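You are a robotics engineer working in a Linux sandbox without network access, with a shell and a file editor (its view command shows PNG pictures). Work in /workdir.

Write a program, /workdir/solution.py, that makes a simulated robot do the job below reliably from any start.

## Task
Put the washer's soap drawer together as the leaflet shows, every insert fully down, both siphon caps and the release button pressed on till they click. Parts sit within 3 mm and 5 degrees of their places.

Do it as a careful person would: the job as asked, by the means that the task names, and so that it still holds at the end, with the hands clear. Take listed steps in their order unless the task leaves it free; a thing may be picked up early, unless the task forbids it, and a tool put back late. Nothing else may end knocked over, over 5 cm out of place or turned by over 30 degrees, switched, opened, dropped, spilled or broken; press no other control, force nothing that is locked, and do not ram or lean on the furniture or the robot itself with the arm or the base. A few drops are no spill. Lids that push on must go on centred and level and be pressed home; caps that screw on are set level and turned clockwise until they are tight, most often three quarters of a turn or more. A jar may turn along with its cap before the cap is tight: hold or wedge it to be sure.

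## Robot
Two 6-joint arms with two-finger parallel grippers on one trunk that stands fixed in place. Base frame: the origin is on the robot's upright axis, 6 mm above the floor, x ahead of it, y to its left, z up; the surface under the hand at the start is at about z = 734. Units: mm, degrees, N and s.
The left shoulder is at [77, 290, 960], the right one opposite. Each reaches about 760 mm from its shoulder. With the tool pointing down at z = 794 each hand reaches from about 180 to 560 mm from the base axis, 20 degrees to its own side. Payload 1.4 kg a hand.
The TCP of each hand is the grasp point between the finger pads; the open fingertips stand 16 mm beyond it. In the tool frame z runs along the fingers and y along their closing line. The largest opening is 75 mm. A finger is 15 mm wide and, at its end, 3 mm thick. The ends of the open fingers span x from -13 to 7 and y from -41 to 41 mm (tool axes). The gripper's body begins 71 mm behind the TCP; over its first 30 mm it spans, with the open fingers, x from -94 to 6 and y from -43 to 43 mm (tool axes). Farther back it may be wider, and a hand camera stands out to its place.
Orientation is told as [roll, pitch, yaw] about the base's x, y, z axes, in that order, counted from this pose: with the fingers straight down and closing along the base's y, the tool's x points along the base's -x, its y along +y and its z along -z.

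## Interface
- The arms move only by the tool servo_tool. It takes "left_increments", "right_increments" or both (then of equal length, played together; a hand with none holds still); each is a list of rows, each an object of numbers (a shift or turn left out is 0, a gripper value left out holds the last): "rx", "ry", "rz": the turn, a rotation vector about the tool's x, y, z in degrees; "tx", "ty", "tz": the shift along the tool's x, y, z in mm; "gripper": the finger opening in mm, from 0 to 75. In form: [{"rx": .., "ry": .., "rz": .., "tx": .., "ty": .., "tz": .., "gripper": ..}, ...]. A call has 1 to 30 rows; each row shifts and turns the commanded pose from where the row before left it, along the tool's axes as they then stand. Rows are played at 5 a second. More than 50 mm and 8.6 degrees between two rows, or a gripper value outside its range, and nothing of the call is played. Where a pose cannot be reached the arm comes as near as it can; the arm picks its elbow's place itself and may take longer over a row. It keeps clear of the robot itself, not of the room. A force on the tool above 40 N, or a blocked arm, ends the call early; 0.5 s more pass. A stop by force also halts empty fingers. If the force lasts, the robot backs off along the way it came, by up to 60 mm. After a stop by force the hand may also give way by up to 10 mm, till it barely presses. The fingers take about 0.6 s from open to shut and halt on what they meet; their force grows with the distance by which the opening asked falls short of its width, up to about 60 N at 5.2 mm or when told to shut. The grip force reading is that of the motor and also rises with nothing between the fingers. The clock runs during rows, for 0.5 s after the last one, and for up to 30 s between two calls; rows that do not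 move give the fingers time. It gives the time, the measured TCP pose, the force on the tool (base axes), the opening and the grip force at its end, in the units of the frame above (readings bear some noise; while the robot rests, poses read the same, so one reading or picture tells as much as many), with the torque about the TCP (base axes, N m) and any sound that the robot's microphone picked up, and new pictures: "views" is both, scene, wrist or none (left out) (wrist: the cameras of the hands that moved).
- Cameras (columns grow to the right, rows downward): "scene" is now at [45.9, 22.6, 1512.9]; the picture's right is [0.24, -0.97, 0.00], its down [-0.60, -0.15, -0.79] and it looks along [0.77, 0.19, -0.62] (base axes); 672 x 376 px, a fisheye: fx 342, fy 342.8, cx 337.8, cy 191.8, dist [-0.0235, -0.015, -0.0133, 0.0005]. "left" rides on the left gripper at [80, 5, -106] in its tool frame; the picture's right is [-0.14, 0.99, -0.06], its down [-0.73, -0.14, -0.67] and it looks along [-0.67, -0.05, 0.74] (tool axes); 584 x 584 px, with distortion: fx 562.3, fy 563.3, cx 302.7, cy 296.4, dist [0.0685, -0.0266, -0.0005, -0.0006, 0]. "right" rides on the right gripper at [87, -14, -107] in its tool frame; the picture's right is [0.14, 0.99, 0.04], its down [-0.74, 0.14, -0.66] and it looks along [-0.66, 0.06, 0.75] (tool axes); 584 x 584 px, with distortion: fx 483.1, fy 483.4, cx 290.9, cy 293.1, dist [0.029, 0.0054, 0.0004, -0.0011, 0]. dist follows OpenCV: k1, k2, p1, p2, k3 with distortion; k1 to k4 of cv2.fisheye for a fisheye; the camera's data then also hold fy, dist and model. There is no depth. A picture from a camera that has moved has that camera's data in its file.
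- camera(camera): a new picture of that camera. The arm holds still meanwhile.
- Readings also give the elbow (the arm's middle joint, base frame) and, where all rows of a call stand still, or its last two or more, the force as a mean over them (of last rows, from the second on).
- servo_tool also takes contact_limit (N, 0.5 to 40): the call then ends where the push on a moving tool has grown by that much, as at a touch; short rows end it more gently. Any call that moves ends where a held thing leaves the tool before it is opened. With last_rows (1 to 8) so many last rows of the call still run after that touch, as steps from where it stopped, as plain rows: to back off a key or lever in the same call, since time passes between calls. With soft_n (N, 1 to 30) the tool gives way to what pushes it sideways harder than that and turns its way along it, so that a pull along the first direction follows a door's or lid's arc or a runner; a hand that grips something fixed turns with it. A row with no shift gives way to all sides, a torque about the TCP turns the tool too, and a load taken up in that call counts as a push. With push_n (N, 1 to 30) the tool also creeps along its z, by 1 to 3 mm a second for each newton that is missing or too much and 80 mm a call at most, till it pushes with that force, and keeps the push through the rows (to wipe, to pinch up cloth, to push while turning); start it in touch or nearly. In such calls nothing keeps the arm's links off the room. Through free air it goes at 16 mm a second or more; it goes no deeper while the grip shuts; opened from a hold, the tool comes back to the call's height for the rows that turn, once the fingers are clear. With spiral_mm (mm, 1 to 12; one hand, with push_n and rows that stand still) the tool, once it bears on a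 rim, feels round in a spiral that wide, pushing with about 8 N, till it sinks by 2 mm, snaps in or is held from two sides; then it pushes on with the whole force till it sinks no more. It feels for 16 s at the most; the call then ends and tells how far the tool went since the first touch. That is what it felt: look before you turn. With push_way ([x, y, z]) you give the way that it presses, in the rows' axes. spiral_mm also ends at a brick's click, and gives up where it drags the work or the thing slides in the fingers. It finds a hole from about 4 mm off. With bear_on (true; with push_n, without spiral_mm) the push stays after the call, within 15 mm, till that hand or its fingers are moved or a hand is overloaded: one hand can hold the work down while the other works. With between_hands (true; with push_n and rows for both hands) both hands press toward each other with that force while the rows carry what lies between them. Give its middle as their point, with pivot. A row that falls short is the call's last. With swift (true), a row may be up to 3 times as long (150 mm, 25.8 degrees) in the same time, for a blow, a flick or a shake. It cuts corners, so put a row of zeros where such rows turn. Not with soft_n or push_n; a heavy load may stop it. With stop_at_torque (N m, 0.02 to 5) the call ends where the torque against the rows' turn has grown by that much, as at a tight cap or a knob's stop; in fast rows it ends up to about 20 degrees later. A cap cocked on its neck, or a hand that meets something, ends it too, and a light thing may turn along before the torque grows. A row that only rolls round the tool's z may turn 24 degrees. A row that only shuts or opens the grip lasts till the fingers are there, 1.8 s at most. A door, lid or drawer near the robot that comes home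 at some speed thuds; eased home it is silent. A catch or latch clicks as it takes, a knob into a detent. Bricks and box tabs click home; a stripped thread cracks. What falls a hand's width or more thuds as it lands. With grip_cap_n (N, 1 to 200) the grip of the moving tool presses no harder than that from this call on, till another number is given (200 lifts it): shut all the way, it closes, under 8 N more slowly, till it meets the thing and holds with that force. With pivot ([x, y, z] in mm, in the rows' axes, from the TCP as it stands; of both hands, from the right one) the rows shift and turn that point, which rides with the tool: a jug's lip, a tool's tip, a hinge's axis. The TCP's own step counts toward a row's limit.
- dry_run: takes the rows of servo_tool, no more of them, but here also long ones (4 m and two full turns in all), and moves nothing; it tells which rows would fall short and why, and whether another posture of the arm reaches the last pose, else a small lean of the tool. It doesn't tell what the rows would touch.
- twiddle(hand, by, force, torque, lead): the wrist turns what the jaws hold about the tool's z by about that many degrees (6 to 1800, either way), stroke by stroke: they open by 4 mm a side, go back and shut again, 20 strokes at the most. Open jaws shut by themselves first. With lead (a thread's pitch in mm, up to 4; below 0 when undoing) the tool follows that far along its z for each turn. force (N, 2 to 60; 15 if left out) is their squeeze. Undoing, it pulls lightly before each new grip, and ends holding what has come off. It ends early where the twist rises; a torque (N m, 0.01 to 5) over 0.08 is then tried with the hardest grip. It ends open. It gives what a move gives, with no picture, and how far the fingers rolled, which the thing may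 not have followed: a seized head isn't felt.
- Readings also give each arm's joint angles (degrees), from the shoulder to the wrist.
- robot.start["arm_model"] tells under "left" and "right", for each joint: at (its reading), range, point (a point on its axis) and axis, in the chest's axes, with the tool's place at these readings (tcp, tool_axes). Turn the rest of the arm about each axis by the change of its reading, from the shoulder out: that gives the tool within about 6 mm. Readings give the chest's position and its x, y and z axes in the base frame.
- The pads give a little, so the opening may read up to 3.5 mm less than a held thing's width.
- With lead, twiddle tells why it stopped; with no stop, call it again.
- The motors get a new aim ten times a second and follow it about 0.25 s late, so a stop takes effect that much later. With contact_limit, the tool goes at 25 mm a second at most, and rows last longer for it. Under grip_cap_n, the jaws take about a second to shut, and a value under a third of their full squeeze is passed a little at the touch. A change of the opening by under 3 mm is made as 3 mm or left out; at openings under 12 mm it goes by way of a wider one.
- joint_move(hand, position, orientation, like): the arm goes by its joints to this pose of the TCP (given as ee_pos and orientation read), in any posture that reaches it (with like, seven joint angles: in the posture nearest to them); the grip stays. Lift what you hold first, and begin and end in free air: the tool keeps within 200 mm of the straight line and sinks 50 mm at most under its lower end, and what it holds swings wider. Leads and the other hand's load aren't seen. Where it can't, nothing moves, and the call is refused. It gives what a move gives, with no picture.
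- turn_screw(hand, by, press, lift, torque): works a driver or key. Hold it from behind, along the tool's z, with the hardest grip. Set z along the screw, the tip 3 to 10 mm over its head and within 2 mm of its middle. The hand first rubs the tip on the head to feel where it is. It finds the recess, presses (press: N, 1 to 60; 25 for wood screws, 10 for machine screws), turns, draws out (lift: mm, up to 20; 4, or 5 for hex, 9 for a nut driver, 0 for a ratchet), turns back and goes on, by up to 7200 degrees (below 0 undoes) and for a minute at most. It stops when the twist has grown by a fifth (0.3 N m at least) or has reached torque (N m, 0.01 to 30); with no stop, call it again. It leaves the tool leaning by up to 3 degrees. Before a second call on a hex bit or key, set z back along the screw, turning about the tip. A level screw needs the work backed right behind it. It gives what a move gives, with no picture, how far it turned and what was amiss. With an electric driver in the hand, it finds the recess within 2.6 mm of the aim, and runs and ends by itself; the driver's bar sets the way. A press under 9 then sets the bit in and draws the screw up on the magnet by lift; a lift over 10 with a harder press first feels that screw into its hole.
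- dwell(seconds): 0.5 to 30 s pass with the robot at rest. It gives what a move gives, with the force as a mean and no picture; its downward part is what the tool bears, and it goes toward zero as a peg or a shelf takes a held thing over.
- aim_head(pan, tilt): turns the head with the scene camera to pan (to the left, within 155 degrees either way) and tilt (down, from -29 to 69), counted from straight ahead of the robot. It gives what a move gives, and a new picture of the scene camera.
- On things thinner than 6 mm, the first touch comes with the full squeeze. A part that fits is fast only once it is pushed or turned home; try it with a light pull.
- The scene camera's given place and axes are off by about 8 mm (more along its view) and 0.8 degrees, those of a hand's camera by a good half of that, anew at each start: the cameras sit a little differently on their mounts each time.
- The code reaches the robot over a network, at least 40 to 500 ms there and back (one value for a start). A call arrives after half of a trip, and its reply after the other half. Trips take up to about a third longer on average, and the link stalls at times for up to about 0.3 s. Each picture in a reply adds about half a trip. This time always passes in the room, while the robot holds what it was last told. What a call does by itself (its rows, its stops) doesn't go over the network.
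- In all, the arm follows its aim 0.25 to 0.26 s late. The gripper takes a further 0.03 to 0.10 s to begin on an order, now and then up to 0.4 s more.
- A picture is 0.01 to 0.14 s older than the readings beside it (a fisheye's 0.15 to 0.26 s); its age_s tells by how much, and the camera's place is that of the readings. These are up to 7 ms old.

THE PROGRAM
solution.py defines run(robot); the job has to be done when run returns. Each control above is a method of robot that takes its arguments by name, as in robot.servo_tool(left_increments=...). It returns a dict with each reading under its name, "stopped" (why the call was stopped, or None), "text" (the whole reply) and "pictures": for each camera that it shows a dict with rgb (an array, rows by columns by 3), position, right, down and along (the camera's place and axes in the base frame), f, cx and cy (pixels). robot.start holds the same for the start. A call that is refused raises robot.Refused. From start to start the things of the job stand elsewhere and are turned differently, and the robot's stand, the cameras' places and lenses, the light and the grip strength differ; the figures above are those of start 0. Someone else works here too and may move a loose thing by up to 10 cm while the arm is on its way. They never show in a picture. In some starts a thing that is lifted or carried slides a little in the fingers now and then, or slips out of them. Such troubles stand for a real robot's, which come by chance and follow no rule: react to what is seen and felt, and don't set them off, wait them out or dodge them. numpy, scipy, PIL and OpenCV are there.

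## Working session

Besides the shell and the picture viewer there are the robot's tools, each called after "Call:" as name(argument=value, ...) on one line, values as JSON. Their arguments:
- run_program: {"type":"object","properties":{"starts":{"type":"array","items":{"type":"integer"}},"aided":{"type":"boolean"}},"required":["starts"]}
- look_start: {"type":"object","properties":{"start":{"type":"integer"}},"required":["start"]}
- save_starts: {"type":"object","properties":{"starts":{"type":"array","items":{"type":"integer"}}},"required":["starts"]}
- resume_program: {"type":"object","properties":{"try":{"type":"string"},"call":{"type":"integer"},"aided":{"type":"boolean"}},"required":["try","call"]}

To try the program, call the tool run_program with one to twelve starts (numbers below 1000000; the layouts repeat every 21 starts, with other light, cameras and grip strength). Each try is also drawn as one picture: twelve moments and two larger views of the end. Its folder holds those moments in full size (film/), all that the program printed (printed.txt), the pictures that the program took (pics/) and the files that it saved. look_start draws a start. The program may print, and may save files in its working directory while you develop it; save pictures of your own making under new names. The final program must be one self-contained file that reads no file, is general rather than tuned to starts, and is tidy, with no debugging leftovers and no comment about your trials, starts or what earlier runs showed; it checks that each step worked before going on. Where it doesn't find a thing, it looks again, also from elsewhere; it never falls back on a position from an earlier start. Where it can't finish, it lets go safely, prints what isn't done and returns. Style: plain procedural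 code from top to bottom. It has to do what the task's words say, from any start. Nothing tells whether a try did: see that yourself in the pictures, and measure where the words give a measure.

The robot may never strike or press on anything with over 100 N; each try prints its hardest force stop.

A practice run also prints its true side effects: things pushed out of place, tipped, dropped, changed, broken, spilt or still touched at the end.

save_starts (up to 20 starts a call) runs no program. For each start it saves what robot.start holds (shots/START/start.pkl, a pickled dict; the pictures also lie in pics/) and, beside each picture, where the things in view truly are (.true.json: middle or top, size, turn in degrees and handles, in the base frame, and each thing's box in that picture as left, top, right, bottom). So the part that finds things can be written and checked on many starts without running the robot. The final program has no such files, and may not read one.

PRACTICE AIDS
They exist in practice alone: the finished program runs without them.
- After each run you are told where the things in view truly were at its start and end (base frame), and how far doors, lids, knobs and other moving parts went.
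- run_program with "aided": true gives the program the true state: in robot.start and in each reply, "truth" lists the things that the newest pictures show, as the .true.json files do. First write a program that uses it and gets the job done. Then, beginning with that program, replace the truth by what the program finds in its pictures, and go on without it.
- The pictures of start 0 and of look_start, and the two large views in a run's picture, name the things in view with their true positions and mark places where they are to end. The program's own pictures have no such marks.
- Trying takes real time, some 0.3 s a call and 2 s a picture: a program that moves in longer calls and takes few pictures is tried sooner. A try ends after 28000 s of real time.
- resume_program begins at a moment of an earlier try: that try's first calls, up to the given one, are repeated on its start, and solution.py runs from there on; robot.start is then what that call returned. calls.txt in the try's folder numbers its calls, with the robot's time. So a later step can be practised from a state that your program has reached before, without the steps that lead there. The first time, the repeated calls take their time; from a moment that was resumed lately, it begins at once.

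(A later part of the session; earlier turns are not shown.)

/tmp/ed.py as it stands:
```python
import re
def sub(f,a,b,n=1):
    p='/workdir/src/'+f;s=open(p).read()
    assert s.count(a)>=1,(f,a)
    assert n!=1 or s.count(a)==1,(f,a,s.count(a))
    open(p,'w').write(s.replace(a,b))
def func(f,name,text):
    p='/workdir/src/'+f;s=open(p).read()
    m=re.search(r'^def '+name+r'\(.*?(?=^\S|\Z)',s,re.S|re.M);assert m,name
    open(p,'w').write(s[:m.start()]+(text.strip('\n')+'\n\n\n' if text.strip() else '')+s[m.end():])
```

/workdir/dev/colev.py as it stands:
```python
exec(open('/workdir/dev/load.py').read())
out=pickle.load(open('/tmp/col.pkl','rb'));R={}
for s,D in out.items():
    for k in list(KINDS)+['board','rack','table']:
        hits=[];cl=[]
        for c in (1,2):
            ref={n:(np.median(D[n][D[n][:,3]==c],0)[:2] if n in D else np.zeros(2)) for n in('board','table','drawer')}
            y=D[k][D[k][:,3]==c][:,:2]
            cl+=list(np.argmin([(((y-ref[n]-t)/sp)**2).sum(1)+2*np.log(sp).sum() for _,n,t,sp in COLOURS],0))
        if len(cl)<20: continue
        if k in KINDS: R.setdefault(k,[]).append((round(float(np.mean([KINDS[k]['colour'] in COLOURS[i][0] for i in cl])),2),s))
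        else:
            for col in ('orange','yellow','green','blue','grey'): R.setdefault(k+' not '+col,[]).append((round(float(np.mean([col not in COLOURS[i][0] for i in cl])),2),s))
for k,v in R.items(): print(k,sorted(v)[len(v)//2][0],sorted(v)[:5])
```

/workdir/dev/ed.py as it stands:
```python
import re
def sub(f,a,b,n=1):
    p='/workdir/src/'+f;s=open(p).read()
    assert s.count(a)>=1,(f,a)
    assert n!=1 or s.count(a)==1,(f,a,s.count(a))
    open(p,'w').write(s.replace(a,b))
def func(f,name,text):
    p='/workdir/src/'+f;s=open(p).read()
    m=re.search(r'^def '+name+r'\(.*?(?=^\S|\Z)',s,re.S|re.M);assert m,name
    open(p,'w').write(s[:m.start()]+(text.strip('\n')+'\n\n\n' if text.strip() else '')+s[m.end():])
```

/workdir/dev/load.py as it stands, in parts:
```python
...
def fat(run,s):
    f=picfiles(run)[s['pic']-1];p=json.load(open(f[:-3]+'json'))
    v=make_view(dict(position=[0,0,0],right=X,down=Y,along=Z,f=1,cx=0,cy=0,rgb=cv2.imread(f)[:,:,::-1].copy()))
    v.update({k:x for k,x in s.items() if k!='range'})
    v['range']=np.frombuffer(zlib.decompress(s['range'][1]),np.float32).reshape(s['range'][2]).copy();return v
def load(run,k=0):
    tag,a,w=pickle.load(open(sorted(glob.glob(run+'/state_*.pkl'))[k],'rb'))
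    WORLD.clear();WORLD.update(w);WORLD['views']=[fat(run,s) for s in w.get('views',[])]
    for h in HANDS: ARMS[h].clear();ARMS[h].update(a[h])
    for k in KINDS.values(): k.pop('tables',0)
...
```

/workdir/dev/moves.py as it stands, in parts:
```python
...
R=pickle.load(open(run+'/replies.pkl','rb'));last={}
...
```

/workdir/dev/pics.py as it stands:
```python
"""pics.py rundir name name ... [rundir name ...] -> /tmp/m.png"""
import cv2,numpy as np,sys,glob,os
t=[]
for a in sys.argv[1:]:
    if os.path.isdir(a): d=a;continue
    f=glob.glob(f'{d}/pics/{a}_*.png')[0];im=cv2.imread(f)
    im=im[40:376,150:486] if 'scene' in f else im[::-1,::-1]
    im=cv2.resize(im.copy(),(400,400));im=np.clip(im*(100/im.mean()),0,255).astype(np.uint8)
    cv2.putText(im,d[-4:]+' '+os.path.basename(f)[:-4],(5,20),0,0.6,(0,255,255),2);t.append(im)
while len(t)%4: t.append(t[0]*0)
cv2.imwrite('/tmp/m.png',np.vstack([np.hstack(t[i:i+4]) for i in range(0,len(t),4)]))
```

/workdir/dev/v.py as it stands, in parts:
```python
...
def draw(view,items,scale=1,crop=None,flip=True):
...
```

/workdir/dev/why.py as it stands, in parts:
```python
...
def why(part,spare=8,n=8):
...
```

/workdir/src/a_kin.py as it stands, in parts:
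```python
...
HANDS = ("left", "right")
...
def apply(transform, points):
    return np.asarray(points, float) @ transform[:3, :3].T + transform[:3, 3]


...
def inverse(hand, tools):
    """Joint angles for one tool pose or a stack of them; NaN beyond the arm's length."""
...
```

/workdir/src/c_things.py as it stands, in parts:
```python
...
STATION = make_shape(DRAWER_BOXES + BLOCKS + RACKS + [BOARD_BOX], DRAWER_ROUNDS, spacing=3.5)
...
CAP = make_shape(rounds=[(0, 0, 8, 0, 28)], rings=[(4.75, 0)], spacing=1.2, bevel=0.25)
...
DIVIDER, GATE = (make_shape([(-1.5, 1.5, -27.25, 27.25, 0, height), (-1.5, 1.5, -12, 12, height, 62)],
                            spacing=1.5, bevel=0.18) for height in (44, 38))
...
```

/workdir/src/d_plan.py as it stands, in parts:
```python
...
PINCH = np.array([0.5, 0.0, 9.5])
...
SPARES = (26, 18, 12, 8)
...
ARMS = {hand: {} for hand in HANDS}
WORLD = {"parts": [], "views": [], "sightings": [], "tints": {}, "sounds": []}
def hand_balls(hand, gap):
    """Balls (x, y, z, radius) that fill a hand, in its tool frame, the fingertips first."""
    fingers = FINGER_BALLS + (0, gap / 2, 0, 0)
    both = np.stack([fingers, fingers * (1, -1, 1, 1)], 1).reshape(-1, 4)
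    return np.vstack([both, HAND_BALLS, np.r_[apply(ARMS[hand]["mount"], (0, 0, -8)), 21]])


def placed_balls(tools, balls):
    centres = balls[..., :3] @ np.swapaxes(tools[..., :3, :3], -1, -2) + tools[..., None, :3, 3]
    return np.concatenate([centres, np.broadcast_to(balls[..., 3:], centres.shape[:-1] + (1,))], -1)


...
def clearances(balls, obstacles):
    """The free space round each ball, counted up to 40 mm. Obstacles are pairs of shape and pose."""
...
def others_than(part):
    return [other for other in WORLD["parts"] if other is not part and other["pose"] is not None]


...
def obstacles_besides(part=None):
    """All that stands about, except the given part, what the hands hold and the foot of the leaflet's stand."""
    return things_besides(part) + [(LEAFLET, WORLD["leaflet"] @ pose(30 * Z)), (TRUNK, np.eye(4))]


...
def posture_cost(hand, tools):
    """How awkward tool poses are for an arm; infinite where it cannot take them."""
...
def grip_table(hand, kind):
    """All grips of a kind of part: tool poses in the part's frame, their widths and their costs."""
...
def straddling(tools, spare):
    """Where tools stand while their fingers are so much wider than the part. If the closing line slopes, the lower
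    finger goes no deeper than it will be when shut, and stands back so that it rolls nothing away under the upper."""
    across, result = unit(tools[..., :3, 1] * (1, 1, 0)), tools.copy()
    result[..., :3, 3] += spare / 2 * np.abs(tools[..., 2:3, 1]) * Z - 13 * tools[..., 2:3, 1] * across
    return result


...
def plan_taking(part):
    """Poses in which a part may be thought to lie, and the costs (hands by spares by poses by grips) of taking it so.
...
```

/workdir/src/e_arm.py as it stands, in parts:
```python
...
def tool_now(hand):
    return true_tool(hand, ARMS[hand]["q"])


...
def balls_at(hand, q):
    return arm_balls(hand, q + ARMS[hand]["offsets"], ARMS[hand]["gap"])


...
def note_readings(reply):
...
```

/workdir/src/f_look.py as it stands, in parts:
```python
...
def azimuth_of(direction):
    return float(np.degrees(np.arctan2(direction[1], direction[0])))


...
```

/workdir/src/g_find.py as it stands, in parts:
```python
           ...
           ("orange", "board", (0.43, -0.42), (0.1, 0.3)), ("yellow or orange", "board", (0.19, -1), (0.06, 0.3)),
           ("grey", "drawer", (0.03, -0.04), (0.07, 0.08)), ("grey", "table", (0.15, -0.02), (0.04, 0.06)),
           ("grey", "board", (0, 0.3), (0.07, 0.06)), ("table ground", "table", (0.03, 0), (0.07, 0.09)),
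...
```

View /tmp/m.png

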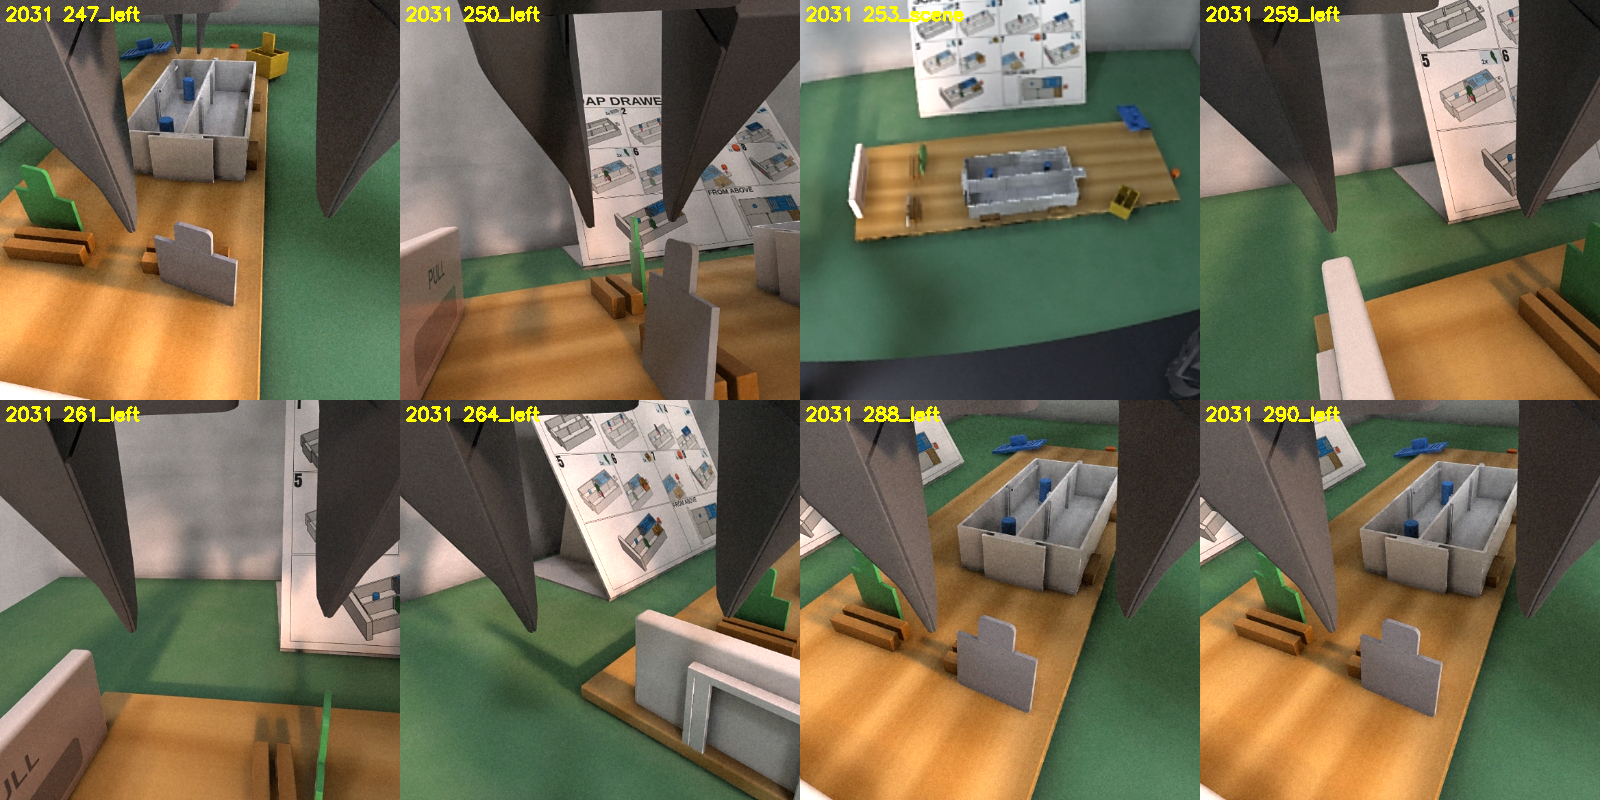

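```bash
cd /workdir && python - <<'E'
exec(open('dev/ed.py').read())
sub('g_find.py','("grey", "table", (0.15, -0.02), (0.04, 0.06))','("grey", "drawer", (-0.06, -0.09), (0.04, 0.06))')
E
python dev/colev.py | grep "grey\|^divider\|^panel"; sed -n 190,196p runs/051_start2031/log.txt; cat dev/why.py; cat > /tmp/t6.py <<'E'
exec(open('/workdir/dev/load.py').read())
run='runs/051_start2031';load(run,0)
K=[k for k in pickle.load(open(run+'/kept.pkl','rb')) if k[0]=='track' and k[1] in (217,258)]
t=[]
for k in K:
    v=fat(run,k[3][0]);t.append(draw(v,[(DIVIDER,k[5]),(DIVIDER,k[4]['pose']),(STATION,WORLD['board'])])[...,::-1])
cv2.imwrite('/tmp/m.png',np.hstack(t))
print(ARMS['left']['errors'],ARMS['left']['offsets'])
for s in WORLD['sightings']:
    if s['hand']=='left': print(s['q'])
E
python /tmp/t6.py
```

```text
divider 0.98 [(0.53, 1020), (0.7, 13), (0.83, 8), (0.84, 269), (0.85, 239)]
panel 1.0 [(0.8, 251), (0.83, 18), (0.93, 4016), (0.94, 5), (0.97, 272)]
board not grey 0.99 [(0.96, 13), (0.97, 248), (0.97, 1024), (0.97, 2036), (0.97, 3014)]
rack not grey 0.99 [(0.94, 3), (0.95, 4011), (0.96, 6), (0.96, 227), (0.96, 2024)]
table not grey 1.0 [(0.96, 13), (0.96, 272), (0.96, 3015), (0.97, 230), (0.97, 1026)]
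214/38   plan cost 6.79
214/38 PLAN divider divider left True False 29.0 [-50, -50] [471.2 138.  752.2] [ 543.7 -100.8  755.5]
215/38   before sync [-25.4  18.5 130.8 -21.3   7.6   8.1]
216/38   after sync [-25.5  18.4 131.  -21.4   7.6   8.1]
217/39   registered 0.23 336 [-2.6  0.3  1.8 -0.1 -0.2 -0.1]
217/39 take divider 0.28 142 [ 4.9 -5.3  1.7 -0.   0.  -5.8]
217/39 TROUBLE the divider is not where it should be
exec(open('/workdir/dev/load.py').read())
VERB=0
def shift_world(v):
    M=pose(v)
    for k in('board','drawer','leaflet'): WORLD[k]=M@WORLD[k]
    for p in WORLD['parts']: p['pose']=M@p['pose']
def why(part,spare=8,n=8):
    kind=part['kind'];place=levelled(kind,part['pose']);pivot=apply(place,KINDS[kind]['shape']['middle']);rows=[]
    for hand in HANDS:
        grips,widths,own=grip_table(hand,kind)
        for skew in (0,-14,14,-28,28):
            starts=nudged(place,np.r_[0,0,0,0,0,skew],pivot)@FINE_TURNS
            T=(starts[:,None]@grips);W=np.broadcast_to(widths,T.shape[:2]);ok=np.isfinite(own)&(T[...,2,2]<-0.2)&(np.abs(T[...,2,1])<0.85)
            T,W=T[ok],W[ok];q=inverse(hand,T);ok=np.isfinite(q).all(1);T,W,q=T[ok],W[ok],q[ok]
            if not len(T): continue
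            off=ARMS[hand]['offsets'];room=np.minimum(q-off-JOINT_LOW,JOINT_HIGH-q+off).min(1);ok=room>0;T,W,q,room=T[ok],W[ok],q[ok],room[ok]
            if not len(T): continue
            balls=placed_balls(straddling(T,spare),np.array([hand_balls(hand,w+spare) for w in W]))
            above=(clearances(balls,[(GROUND,WORLD['board'])])+8*(np.arange(balls.shape[1])<20)).min(1);free=clearances(balls,obstacles_besides(part)).min(1)
            wary=placed_balls(T,np.c_[[WRIST_IN_TOOL,(-44,0,-82),PINCH,ARMS[hand]['mount'][:3,3]],(85,90,70,48)])
            tr=(box_distance(TRUNK['boxes'],wary[...,:3])-wary[...,3]);tilt=np.degrees(np.arccos(-T[:,2,2]));sl=np.abs(T[:,2,1]);bend=np.minimum(q[:,2],q[:,2]-off[2])
            V=np.maximum(np.c_[1.5-free,1.5-above,3-room,(32-bend)/2,q[:,2]-138,tilt-62,(sl-.68)*60,-tr.min(1)/4,(240-wary[:,0,0])/4],0)
            for w in set(W):
                i=np.flatnonzero(W==w);i=i[V[i].sum(1).argmin()]
                rows.append((V[i].sum(),hand,skew,w,'free %.1f above %.1f room %.0f tilt %.0f slope %.2f wx %.0f'%(free[i],above[i],room[i],tilt[i],sl[i],wary[i,0,0]),tr[i],q[i]))
    for r in sorted(rows,key=lambda r:r[0])[:n]: print('%.1f'%r[0],*r[1:])
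if __name__=='__main__':
    load('runs/043_start4047');print(WORLD['drawer'][:3,3]);shift_world((50,50,-11))
    cap=min((p for p in WORLD['parts'] if p['kind']=='cap'),key=lambda p:p['pose'][0,3]);print(cap['pose'][:3,2:].T,plan_move(cap,STEPS[1]) is None);why(cap)
    load('runs/043_start4049');cap=[p for p in WORLD['parts'] if p['kind']=='cap'][0]
    for yaw in (129,39):
        cap['pose']=resting(CAP,np.array([212.,273,0]),turn(Z*yaw)@ON_SIDE);print(yaw,plan_move(cap,STEPS[1]) is None);why(cap,n=4)
[ 1.6  0.8  0.1  2.6  0.9 -0.4  0.  -0.   0.  -0.3 -0.  -0.  -1.8  2.2 10.4  0.1 -0.1  0.1  0.8 -0.8  0.3  0.3 -0.6  0.1] [ 1.6  0.7  0.2  2.6  0.9 -0.4]
[-46.6  28.3  71.6  61.9   5.1  15.5]
[-29.6  46.6  52.7  64.1 -14.9 -43. ]
[ -5.2  31.   68.5  71.7 -19.4 -68.1]
[-21.2  25.   72.5  68.4  -0.1   6.3]
[-42.3  42.7  57.5  74.7  25.4  86.8]
```

View /tmp/m.png

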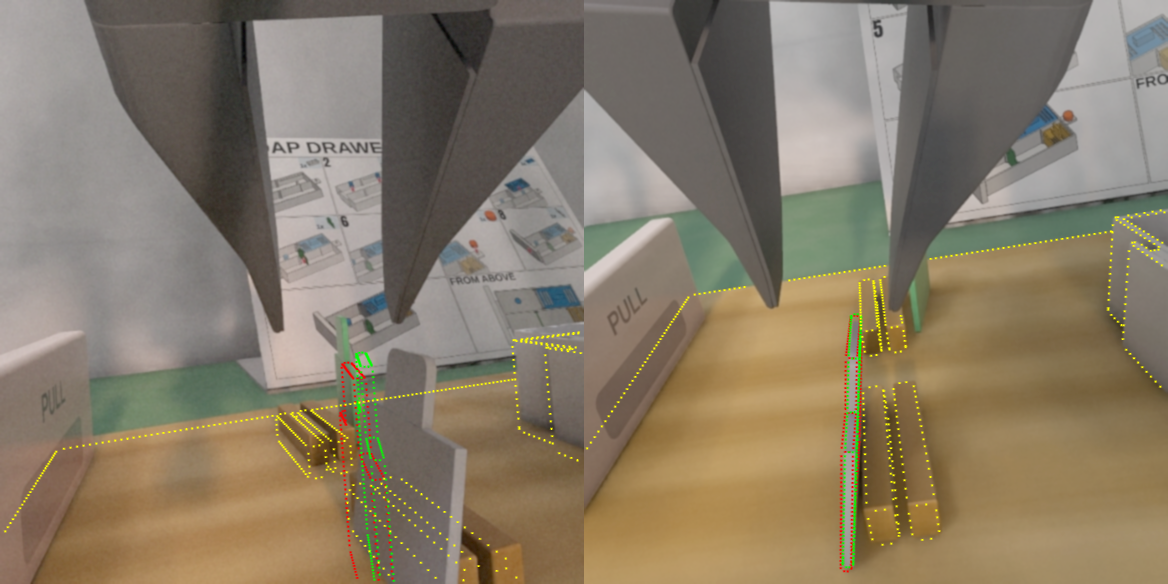

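```bash
cd /workdir && cat > dev/alts.py <<'E'
__name__='x'
exec(open('/workdir/dev/why.py').read())
def alts(part,n=6):
    kind=part['kind'];starts,costs=plan_taking(part);rows=[]
    for h,hand in enumerate(HANDS):
        grips,widths,own=grip_table(hand,kind);T=starts[:,None]@grips;c=costs[h].min(0);sl=np.abs(T[...,2,1])
        for w in set(widths):
            for lo,hi in ((0,.15),(.15,.3),(.3,.45),(.45,.7)):
                cc=np.where((sl>=lo)&(sl<hi)&(widths==w),c,np.inf)
                if not np.isfinite(cc.min()): continue
                i=np.unravel_index(cc.argmin(),cc.shape);t=T[i];sp=SPARES[costs[h][:,i[0],i[1]].argmin()]
                B=placed_balls(straddling(t,sp),hand_balls(hand,w+sp));O=obstacles_besides(part);fr=[clearances(B,[o]).min() for o in O]
                nm=(['drawer','fix']+[p['kind'] for p in others_than(part)]+['leaf','trunk'])[int(np.argmin(fr))]
                rows.append((cc.min(),hand,w,'slope %.2f tilt %.0f skew %d spare %d post %.1f free %.1f %s'%(sl[i],np.degrees(np.arccos(-t[2,2])),(0,-14,14,-28,28)[i[0]//72],sp,posture_cost(hand,t),min(fr),nm),inverse(hand,t).round()))
    for r in sorted(rows,key=lambda r:r[0])[:n]: print('  %.1f'%r[0],*r[1:])
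for run in sys.argv[1:]:
    load(run)
    for p in WORLD['parts']:
        if p['kind']=='cap' and plan_taking(p)[1].min()>5: print(run,apply(p['pose'],CAP['middle']),round(azimuth_of(p['pose'][:3,2])));alts(p)
E
python dev/alts.py runs/051_start9470 runs/040_start4031 runs/043_start4052 runs/040_start4040 runs/043_start4055
```

```text
runs/051_start9470 [695.1 100.2 756.1] 122
  20.0 left 16.0 slope 0.50 tilt 38 skew -28 spare 26 post 2.8 free 3.8 panel [-17.  77.  38.  29. -13. -71.]
  20.5 left 16.0 slope 0.42 tilt 54 skew -28 spare 26 post 4.3 free 2.7 panel [ -9.  82.  34.  28. -43. -73.]
runs/040_start4031 [696.3  96.5 752.2] 122
  20.9 left 16.0 slope 0.50 tilt 52 skew -28 spare 26 post 1.5 free 2.7 panel [-12.  77.  45.  17. -36. -73.]
runs/043_start4052 [696.2  97.9 753. ] 122
  21.8 left 16.0 slope 0.50 tilt 52 skew -28 spare 26 post 1.4 free 2.0 panel [-12.  76.  46.  17. -35. -73.]
runs/040_start4040 [ 713.2 -204.1  754.4] -70
  11.7 right 16.0 slope 0.50 tilt 41 skew 0 spare 26 post 2.8 free 5.8 leaf [ 11.  77.  38.  31. -25. -81.]
  12.4 right 16.0 slope 0.42 tilt 46 skew 14 spare 26 post 2.1 free 4.2 leaf [ 12.  77.  41.  24. -28. -67.]
```

```bash
cd /workdir && for f in dev/x_f.py dev/x_g.py dev/x_h.py dev/x_i.py; do echo "== $f"; cat $f | cut -c1-220; done; grep -l grip_cap runs/*/solution.py | cut -c6-8 | sort -u | tr '\n' ' '; for r in 036_start6047 036_start6052 037_start6136 038_start4026 043_start4049 047_start8417 035_start6047 035_start6068; do echo == $r; grep "PLAN\|gripped 0.0" runs/$r/log.txt | grep -B1 -A1 "gripped 0.0" | sed 's/siphon cap cap//' | cut -c1-110; done; sed -n '/^def see_in_hand/,/^def put_aside/p' src/h_handle.py
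```

```text
== dev/x_f.py
def run(robot):
    get_bearings(robot);survey(robot);find_parts(robot)
    part=max([p for p in WORLD['parts'] if p['kind']=='cap'],key=lambda p:min(norm(p['pose'][:2,3]-(60,300*s)) for s in(1,-1)));res=[]
    for i in range(6):
        try:
            if part['pose'] is None: search_for(robot,part)
            if not inspect(robot,part): raise lose(part)
            m=plan_move(part,STEPS[0])
            if not m: res.append('noplan');break
            g=grip_table(m['hand'],'cap');T=m['start']@g[0][m['grip']]
            res.append('w%d o%d sk%.0f sl%.0f el%.0f'%(g[1][m['grip']],m['opening'],angle_between(m['start'][:3,2],part['pose'][:3,2]),np.degrees(np.arcsin(abs(T[2,1]))),np.degrees(np.arcsin(T[2,0]))))
            log("PLAN","first siphon cap","cap",m["hand"],m["final"],False,m["opening"],m["start"][:3,3],res[-1])
            take(robot,part,m);res[-1]+=' OK'
            set_down(robot,m['hand'],m['start'])
        except Trouble as e: log('TROUBLE',e);res.append(str(e)[:22])
    print(res)
== dev/x_g.py
def run(robot):
    """only the angular parts, each put in, and the grille several times"""
    get_bearings(robot);survey(robot);find_parts(robot)
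    do_step(robot,STEPS[2])
    step=STEPS[3];part,move=next_move(robot,step);hand=move['hand']
    log("PLAN", step["name"], part["kind"], move["hand"], move["final"], False, move["opening"],[0,0])
    take(robot,part,move)
    for n in range(5):
        c0=DEV['calls'];cameras=line_up(robot,hand,step,move['target']);c1=DEV['calls'];p1=DEV['pics']
        ok=feel_in(robot,cameras,step,move['target']);print('grille',bool(ok),c1-c0,DEV['calls']-c1,(DEV['pics']-p1)//len(cameras),end='; ')
        lift(robot,hand,OVER_DRAWER-step['seat'][2]-misplacement(hand,move['target'])[2])
    print()
== dev/x_h.py
def run(robot):
    """probe how near the trunk the hand may go"""
    note_readings(robot.start)
    rng=np.random.default_rng(1);out=[]
    for hand in HANDS: jump(robot,hand,forward(hand,parked(hand)))
    for hand in HANDS:
        mount=inv(read_pose(robot.start,hand))@make_view(robot.start['pictures'][hand])['pose']
        A=pose((380,250*SIDE[hand],830),DOWN);jump(robot,hand,A);n=0
        for _ in range(20000):
            p=np.array([rng.uniform(170,250),rng.uniform(-50,520)*SIDE[hand],752])
            R=turn(np.r_[rng.normal(0,15),rng.uniform(-10,50),0])@turn(Z*rng.uniform(-120,120))@DOWN
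            T=pose(p,R)@pose(-PINCH);q=inverse(hand,T)
            if not((q>JOINT_LOW+3).all() and (q<JOINT_HIGH-3).all()): continue
            qs=np.linspace(inverse(hand,A),q,5);tools=[forward(hand,x) for x in qs];rows=[]
            for c in (inv(a)@b for a,b in zip(tools,tools[1:])): rows.append(dict(zip(("tx","ty","tz","rx","ry","rz"),np.r_[c[:3,3],turn_vector(c)].tolist())))
            try: text=robot.dry_run(**{hand+'_increments':rows})['text']
            except robot.Refused as e: text='REFUSED '+str(e)
            out.append((hand,T,q,mount,text));n+=1
            if n>=200: break
        jump(robot,hand,forward(hand,parked(hand)))
    pickle.dump(out,open('probe.pkl','wb'))
    for o in out[:5]: print(o[4][:300])
== dev/x_i.py
_plain=run
def run(robot):
    """begin from a resumed moment that has no hand pictures"""
    print(str(robot.start.get('stopped')))
    note_readings(robot.start)
    for h in HANDS: robot.servo_tool(**{h+'_increments':[{'gripper':75.0}]*3})
    start=dict(robot.dwell(seconds=0.5));start['pictures']={h:robot.camera(camera=h)['pictures'][h] for h in HANDS}
    robot.start=start;del STEPS[2:]
    _plain(robot)
== 036_start6047
31/14 PLAN first  left False False 42.0 [697.4  86.5 746.4] w16 o42 sk28 sl30 el-38
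49/15 gripped 0.0 [13.5  4.9 17.1 -0.1 -5.   1. ]
55/17 PLAN first  left False False 42.0 [766.4 108.8 746.5] w16 o42 sk14 sl35 el-39
== 036_start6052
123/23 PLAN first  left False False 42.0 [674.  193.5 755. ] w16 o42 sk0 sl25 el-5
143/24 gripped 0.0 [ 9.4 -1.8  8.8  1.  -3.3  0.2]
149/26 PLAN first  left False False 42.0 [744.9 173.4 742.9] w16 o42 sk28 sl25 el-44
164/27 gripped 0.0 [ 3.4  0.2  6.6  0.6 -2.3  0.4]
== 037_start6136
107/22 PLAN first  left False False 42.0 [672.  184.2 760.7] w16 o42 sk0 sl25 el-14
124/23 gripped 0.0 [ 9.6 -2.2 12.5  0.4 -3.   0.2]
128/24 PLAN first  left False False 42.0 [675.  171.1 762.8] w16 o42 sk0 sl25 el-14
== 038_start4026
101/27 PLAN second  right False False 24.0 [-34, -35] [ 638.6 -331.3  755.3] [320.  -14.  755.3]
119/28 gripped 0.0 [ 6.4 -2.4 18.7  1.4 -1.   0. ]
123/29 PLAN second  right False False 28.0 [-5, -5] [ 649.2 -327.4  756.7] [ 327.  -152.1  755.3]
== 043_start4049
128/28 PLAN second  left False False 42.0 [0, 0] [554.4 104.7 768.5] [303.6 133.5 756.1]
142/29 gripped 0.0 [ 6.8 -2.6  8.8 -0.7 -2.1  0. ]
150/32 PLAN second  left False False 42.0 [-5, -5] [580.6  98.  766.8] [303.6 133.5 756.1]
== 047_start8417
36/16 PLAN first  left False False 42.0 [0, 0] [554.8 105.  759.8] [303.6 133.5 747.6]
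51/17 gripped 0.0 [16.4 -7.6 18.7 -0.5 -4.4 -0.1]
55/18 PLAN first  left False False 42.0 [0, 0] [558.  103.8 759.9] [303.6 133.5 747.6]
== 035_start6047
31/14 PLAN first  left False False 42.0 [697.9  84.5 745.4] w16 o42 sk28 sl30 el-38
50/15 gripped 0.0 [-4.4 -2.3  9.  -0.3 -0.2 -0.4]
58/18 PLAN first  left False False 42.0 [717.   83.5 745.5] w16 o42 sk14 sl30 el-42
== 035_start6068
55/17 PLAN first  left False False 42.0 [699.9  79.6 753.9] w16 o42 sk0 sl30 el-42
72/18 gripped 0.0 [-5.  -1.7  8.7 -0.7  0.2 -0.5]
89/25 PLAN first  left False False 42.0 [737.4  80.9 754.3] w16 o42 sk14 sl35 el-39
110/26 gripped 0.0 [-6.3 -1.6  0.5 -2.2  0.6 -0.3]
def see_in_hand(hand, views, radius):
    """Find how the held part has slid and turned between the fingers' pads. Tells whether it is to be seen there."""
    part, tool = ARMS[hand]["held"], tool_now(hand)
    x, y, z = tool[:3, :3].T
    planned = inv(grip_table(hand, part["kind"])[0][part["grip"]])
    expected = tool @ nudged(planned, difference(part["in_hand"], planned, PINCH) * (1, 0, 1, 0, 1, 0), PINCH)
    fits = []
    for reach, step in ((radius, 1.0), (16, 1.5)):
        # The button is too squat for a small tilt to show.
        tilt = 0.1 if part["kind"] == "button" else reach / 3
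        belief = trust([reach / 3, 0.1, reach / 3, 0.1, tilt, 0.05], tool[:3, :3])
        turns = np.outer(np.arange(-(reach // 2), reach // 2 + 1) * 2.5 * step, y)
        fits.append(track(part, views, expected, belief, shift_grid(reach, step, x, z), turns, apply(tool, PINCH)))
        log("in hand", len(views), fits[-1]["merit"], fits[-1]["count"], difference(inv(tool) @ fits[-1]["pose"], planned, PINCH))
        if fits[-1]["merit"] > 0.48:
            break
    fit = fits[-1] if fits[-1]["merit"] > fits[0]["merit"] + 0.04 else fits[0]
    if fit["merit"] > 0.3:
        part["in_hand"] = inv(tool) @ fit["pose"]
    return fit["merit"] > 0.3


def let_go(robot, hand, spare):
    part = ARMS[hand]["held"]
    relax(robot, hand)
    part["pose"], ARMS[hand]["held"] = tool_now(hand) @ part["in_hand"], None
    play(robot, hand, [ARMS[hand]["aim"]] * 2, part["width"] + 3)
    relax(robot, hand, part["width"] + spare)
    rise(robot, hand, 50, 7)


def set_down(robot, hand, target):
    """Stand or lay the held part on the ground, in about the target pose."""
    part = ARMS[hand]["held"]
    kind = KINDS[part["kind"]]
    come_over(robot, hand, target @ inv(part["in_hand"]), 25)
    check_hold(hand)
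    see_in_hand(hand, [registered(hand_view(robot, hand))], 5)
    goal = target @ inv(part["in_hand"])
    go_straight(robot, hand, goal, 5)
    for _ in range(4):
        if not jog(robot, hand, 1):
            break
    log("down", difference(tool_now(hand), goal, apply(goal, PINCH)), ARMS[hand]["force"])
    let_go(robot, hand, 20)
    rotation = levelled(part["kind"], part["pose"])[:3, :3]
    up = rotation[:, np.abs(rotation[2]).argmax()]
    level = turn_onto(up * np.sign(up[2]), Z) @ rotation
    part["pose"] = resting(kind["shape"], apply(part["pose"], kind["shape"]["middle"]), level)


def put_aside(robot, hand):
```

```bash
cd /workdir && cat dev/cover.py dev/moves.py | cut -c1-240; ls runs/050_start2031/pics/*.png | xargs -n1 basename | sed -n '17,48p' | tr '\n' ' ' | sed 's/.png//g'; grep -n "JOINT_LOW =\|JOINT_HIGH =\|WRIST_IN_TOOL =\|ARM_BASE =" src/a_kin.py
```

```text
"""cover.py run dx dy : where can a lying cap not be taken? digits = yaws (of 4) without a grip"""
exec(open('/workdir/dev/why.py').read().split("if __name__")[0])
load(sys.argv[1]);shift_world((float(sys.argv[2]),float(sys.argv[3]),0))
cap=[p for p in WORLD['parts'] if p['kind']=='cap'][0];WORLD['parts']=[p for p in WORLD['parts'] if p is cap or p['kind']!='cap']
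print('drawer',WORLD['drawer'][:3,3]);t=time.time()
for y in (72,82,95,110,130,150,175,200):
    row=''
    for x in range(-120,181,60):
        bad=0;n=0
        for yaw in (0,45,90,135):
            cap['pose']=resting(CAP,apply(WORLD['board'],(x,y,0)),WORLD['board'][:3,:3]@turn(Z*yaw)@ON_SIDE)
            P=apply(cap['pose'],CAP['points'])
            if clearances(np.c_[P,0*P[:,0]],obstacles_besides(cap)).min()<0: row+='#';continue
            row+='.' if np.isfinite(plan_taking(cap)[1]).any() else '-/|\\'[yaw//45]
        row+=' '
    print('%4d'%y,row,flush=True)
print(time.time()-t)
"""moves.py start : when did things truly move (aided runs)"""
exec(open('/workdir/dev/load.py').read())
run=sys.argv[1] if '/' in sys.argv[1] else sorted(glob.glob('runs/*_start'+sys.argv[1]))[-1]
R=pickle.load(open(run+'/replies.pkl','rb'));last={}
for i,r in enumerate(R):
    for t in r[3].get('truth',[]) or []:
        if 'cap' in t['name']: continue
        c=np.r_[t.get('centre',t.get('top')),t.get('yaw',0)];n=t['name']
        if n in last and np.abs(c-last[n][1]).max()>1.5: print('calls',last[n][0],'-',i+1,n,last[n][1],'->',c)
        last[n]=(i+1,c)
041_right 045_right 058_right 067_right 071_right 088_right 098_right 101_right 115_right 116_left 118_right 119_left 142_right 145_right 167_right 177_right 181_right 192_right 200_right 204_right 215_right 216_left 218_right 219_left 236_left 239_left 243_scene 245_left 247_left 249_left 252_left 266_left 20:ARM_BASE = {hand: np.array([60, 300 * SIDE[hand], 960]) for hand in HANDS}
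22:JOINT_LOW = np.array([-140.0, -88.0, 2.0, -88.0, -88.0, -118.0])
23:JOINT_HIGH = np.array([140.0, 118.0, 175.0, 88.0, 88.0, 118.0])
24:WRIST_IN_TOOL = np.array([-44.0, 0.0, -166.3])
```

```bash
cd /workdir; python dev/pics.py runs/050_start2031 119 142 145 167 177 216 236 243
```

```text
(no output)
```

View /tmp/m.png

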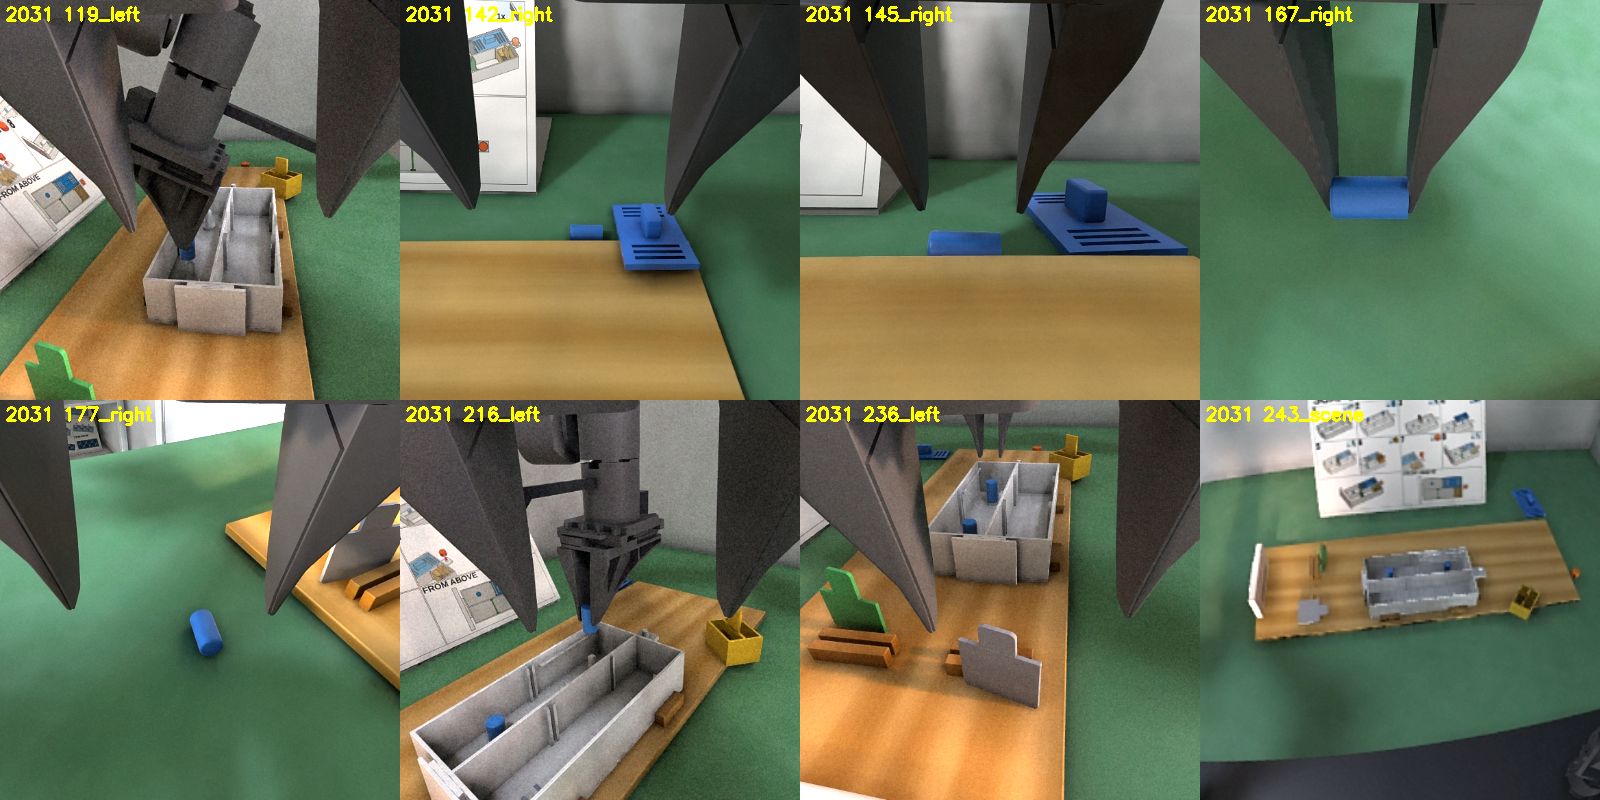

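```bash
cd /workdir && python dev/moves.py runs/051_start2031 | head -12; sed -n '/^def raised/,$p' src/e_arm.py; sed -n '/^def joints_for/,/^def play/p' src/e_arm.py; cat > /tmp/t7.py <<'E'
exec(open('/workdir/dev/load.py').read())
run='runs/051_start2031';st=sorted(glob.glob(run+'/state_*.pkl'));load(run,[i for i,s in enumerate(st) if s.endswith('0212.pkl')][0]);R=pickle.load(open(run+'/replies.pkl','rb'))
for i in (212,214,215):
    note_readings(R[i][3]);T=tool_now('left');B=balls_at('left',ARMS['left']['q'],ARMS['left']['gap'])
    d=[p for p in WORLD['parts'] if p['kind']=='divider'][0];c=clearances(B,[(DIVIDER,d['pose'])])
    print(i+1,R[i][0],R[i][3]['time_s'],ARMS['left']['q'],apply(T,PINCH),(T@ARMS['left']['mount'])[:3,3],ARMS['left']['gap'],c.min(),c.argmin(),ARMS['left']['force'])
E
python /tmp/t7.py
```

```text
calls 214 - 215 grey divider [475. 125. 783.  76.] -> [475. 115. 783.  87.]
calls 266 - 267 grey divider [475. 115. 783.  87.] -> [475. 112. 782.  89.]
calls 268 - 269 grey divider [475. 112. 782.  89.] -> [475. 115. 783.  89.]
calls 269 - 270 grey divider [475. 115. 783.  89.] -> [477. 121. 784.  89.]
calls 271 - 272 grey divider [477. 121. 784.  89.] -> [476. 120. 799.  89.]
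calls 272 - 273 grey divider [476. 120. 799.  89.] -> [475. 120. 825.  89.]
calls 273 - 274 grey divider [475. 120. 825.  89.] -> [ 541. -116.  850.   89.]
calls 278 - 279 grey divider [ 541. -116.  850.   89.] -> [ 542. -115.  839.   90.]
calls 282 - 283 grey divider [ 543. -114.  839.   90.] -> [ 541. -115.  831.   90.]
calls 283 - 284 grey divider [ 541. -115.  831.   90.] -> [ 539. -116.  822.   90.]
calls 284 - 285 grey divider [ 539. -116.  822.   90.] -> [ 540. -116.  811.   90.]
calls 285 - 286 grey divider [ 540. -116.  811.   90.] -> [ 540. -116.  802.   90.]
def raised(hand, q, height):
    """Joint angles with the tool so much higher, leaning outwards as far as the wrist needs it."""
    tool, across = forward(hand, q), turn(Z * q[0]) @ Y
    for lean in range(0, 60, 4):
        high = inverse(hand, nudged(tool, np.r_[height * Z, -lean * across], tool[:3, 3]))
        if (high > np.minimum(q, JOINT_LOW + 3) - 0.1).all() and (high < np.maximum(q, JOINT_HIGH - 3) + 0.1).all() \
                and high[2] > min(q[2] - 1, 30):
            return high
    return q - (0, height / 8, 0, 0, 0, 0)


def path_room(hand, path, obstacles):
    """The least free space of an arm along a path of joint angles."""
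    poses = np.vstack([np.linspace(a, b, int(np.abs((b - a) * (2, 2, 2, 1, 1, 0.6)).max() / 3) + 2)
                       for a, b in zip(path, path[1:])])
    balls = np.vstack([balls_at(hand, q) for q in poses])
    other = balls_at(other_hand(hand), ARMS[other_hand(hand)]["q"])
    return clearances(balls, obstacles + [(GROUND, WORLD["board"])]).min(), ball_gap(balls, other)


def parked(hand):
    return inverse(hand, pose((270, 450 * SIDE[hand], 980), DOWN))


def get_clear(robot, hand):
    """After a stop, go up into free air and make the commanded pose known again. The other arm gives way if it must."""
    try:
        rise(robot, hand, 70)
    except Trouble:
        other = other_hand(hand)
        follow(robot, other, [raised(other, ARMS[other]["q"], 30) + (12 * SIDE[other], 0, 0, 0, 0, 0)], 10, learn=False)
        rise(robot, hand, 40)
    jump(robot, hand, forward(hand, np.clip(ARMS[hand]["q"], JOINT_LOW + 2, JOINT_HIGH - 2)))


def travel(robot, hand, goal, gap=None, yielding=True):
    """Go to these joint angles over all that stands in the way; the other arm makes room if it must."""
    if goal is None:
        raise Trouble(f"the {hand} hand cannot reach its goal")
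    if ARMS[hand]["astray"]:
        get_clear(robot, hand)
    start, obstacles, choices = ARMS[hand]["q"], obstacles_besides(), []
    wanted = min(18, path_room(hand, [start] * 2, obstacles)[0] - 3, path_room(hand, [goal] * 2, obstacles)[0] - 3)
    least = 30 if norm((forward(hand, goal) - forward(hand, start))[:2]) < 50 else 85
    for height, drawn_in in ((least, 0), (110, 0), (140, 0), (100, 25), (180, 0), (150, 45), (60, 0)):
        ends = [raised(hand, q, max(WORLD["board"][2, 3] + height - (balls_at(hand, q) @ (0, 0, 1, -1)).min(), 0))
                for q in (start, goal)]
        over = [ends[0], (ends[0] + ends[1]) / 2 + drawn_in * np.array([0, -1, 1, 0, 0, 0]), ends[1]]
        path = [start] + over + [goal]
        room, apart = path_room(hand, path, obstacles)
        margin = min(room - wanted, path_room(hand, over, obstacles)[0] - 18, FAR if yielding else apart - 30)
        choices.append((margin, apart, path))
        if margin >= 0:
            break
    margin, apart, path = max(choices, key=lambda choice: choice[0])
    if margin < -15:
        raise Trouble(f"there is no free way for the {hand} hand")
    if apart < 65 and yielding and norm(goal - parked(hand)) > 1:
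        travel(robot, other_hand(hand), parked(other_hand(hand)))
    follow(robot, hand, [q for before, q in zip(path, path[1:]) if np.abs(q - before).max() > 0.01] or [goal], gap=gap)


def come_over(robot, hand, goal, height, gap=None):
    """Travel to so high above a tool pose, leaning if it is not to be reached otherwise. A row can fall
    a little short without notice, so the commanded pose is then given anew."""
    high, low = joints_for(hand, shifted(goal, height * Z)), joints_for(hand, goal)
    travel(robot, hand, raised(hand, low, height) if high is None and low is not None else high, gap)
    log("  before sync", ARMS[hand]["q"])
    jump(robot, hand, forward(hand, ARMS[hand]["aim"]))
    log("  after sync", ARMS[hand]["q"])


def rise(robot, hand, height, stride=10.0):
    """Lift the tool straight up."""
    heights = np.linspace(0, height, int(height / 25) + 2)[1:]
    follow(robot, hand, [raised(hand, ARMS[hand]["q"], h) for h in heights], stride, learn=False)


def joints_for(hand, tool):
    """The joint readings at which the tool really has this pose, or None."""
    q = inverse(hand, tool) - ARMS[hand]["offsets"]
    for _ in range(3):
        if np.isfinite(q).all():
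            q = q + inverse(hand, tool) - inverse(hand, true_tool(hand, q))
    return q if (q > JOINT_LOW + 1).all() and (q < JOINT_HIGH - 1).all() and q[2] > 20 else None


def within_reach(hand, goal):
    """A tool pose, leaning outwards a little where the arm would be too nearly stretched."""
    across = unit(np.cross(Z, goal[:3, 3] - ARM_BASE[hand]))
    for lean in range(10):
        tool = nudged(goal, np.r_[0, 0, 0, -lean * across], apply(goal, PINCH))
        q = joints_for(hand, tool)
        if q is not None and q[2] > 32:
            return tool
    return goal


def balls_at(hand, q):
    return arm_balls(hand, q + ARMS[hand]["offsets"], ARMS[hand]["gap"])


def other_hand(hand):
    return HANDS[hand == "left"]


def note_readings(reply):
    WORLD["sounds"] += re.findall(r"snap|click|pop", " ".join(re.findall(r"heard:.*", reply.get("text", ""))))
    for hand in HANDS:
        if hand + "_ee_pos" in reply:
            q = inverse(hand, read_pose(reply, hand))
            ARMS[hand].update(gap=reply[hand + "_finger_gap"], force=np.array(reply[hand + "_ft_force"]))
            if np.isfinite(q).all():
                ARMS[hand]["q"] = q


def jump(robot, hand, tool):
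    """A free move by the joints, which also makes the commanded pose known."""
    angles = Rotation.from_matrix(tool[:3, :3] @ DOWN).as_euler("xyz", degrees=True)
    try:
        note_readings(robot.joint_move(hand=hand, position=tool[:3, 3].tolist(), orientation=angles.tolist()))
    except robot.Refused as refusal:
        raise Trouble(f"a move of the {hand} arm was refused: {refusal}") from refusal
    ARMS[hand].update(aim=inverse(hand, tool), astray=False)


def play(robot, hand, aims, gap=None):Traceback (most recent call last):
  File "/tmp/t7.py", line 4, in <module>
    note_readings(R[i][3]);T=tool_now('left');B=balls_at('left',ARMS['left']['q'],ARMS['left']['gap'])
                                                ~~~~~~~~^^^^^^^^^^^^^^^^^^^^^^^^^^^^^^^^^^^^^^^^^^^^^^
TypeError: balls_at() takes 2 positional arguments but 3 were given
```

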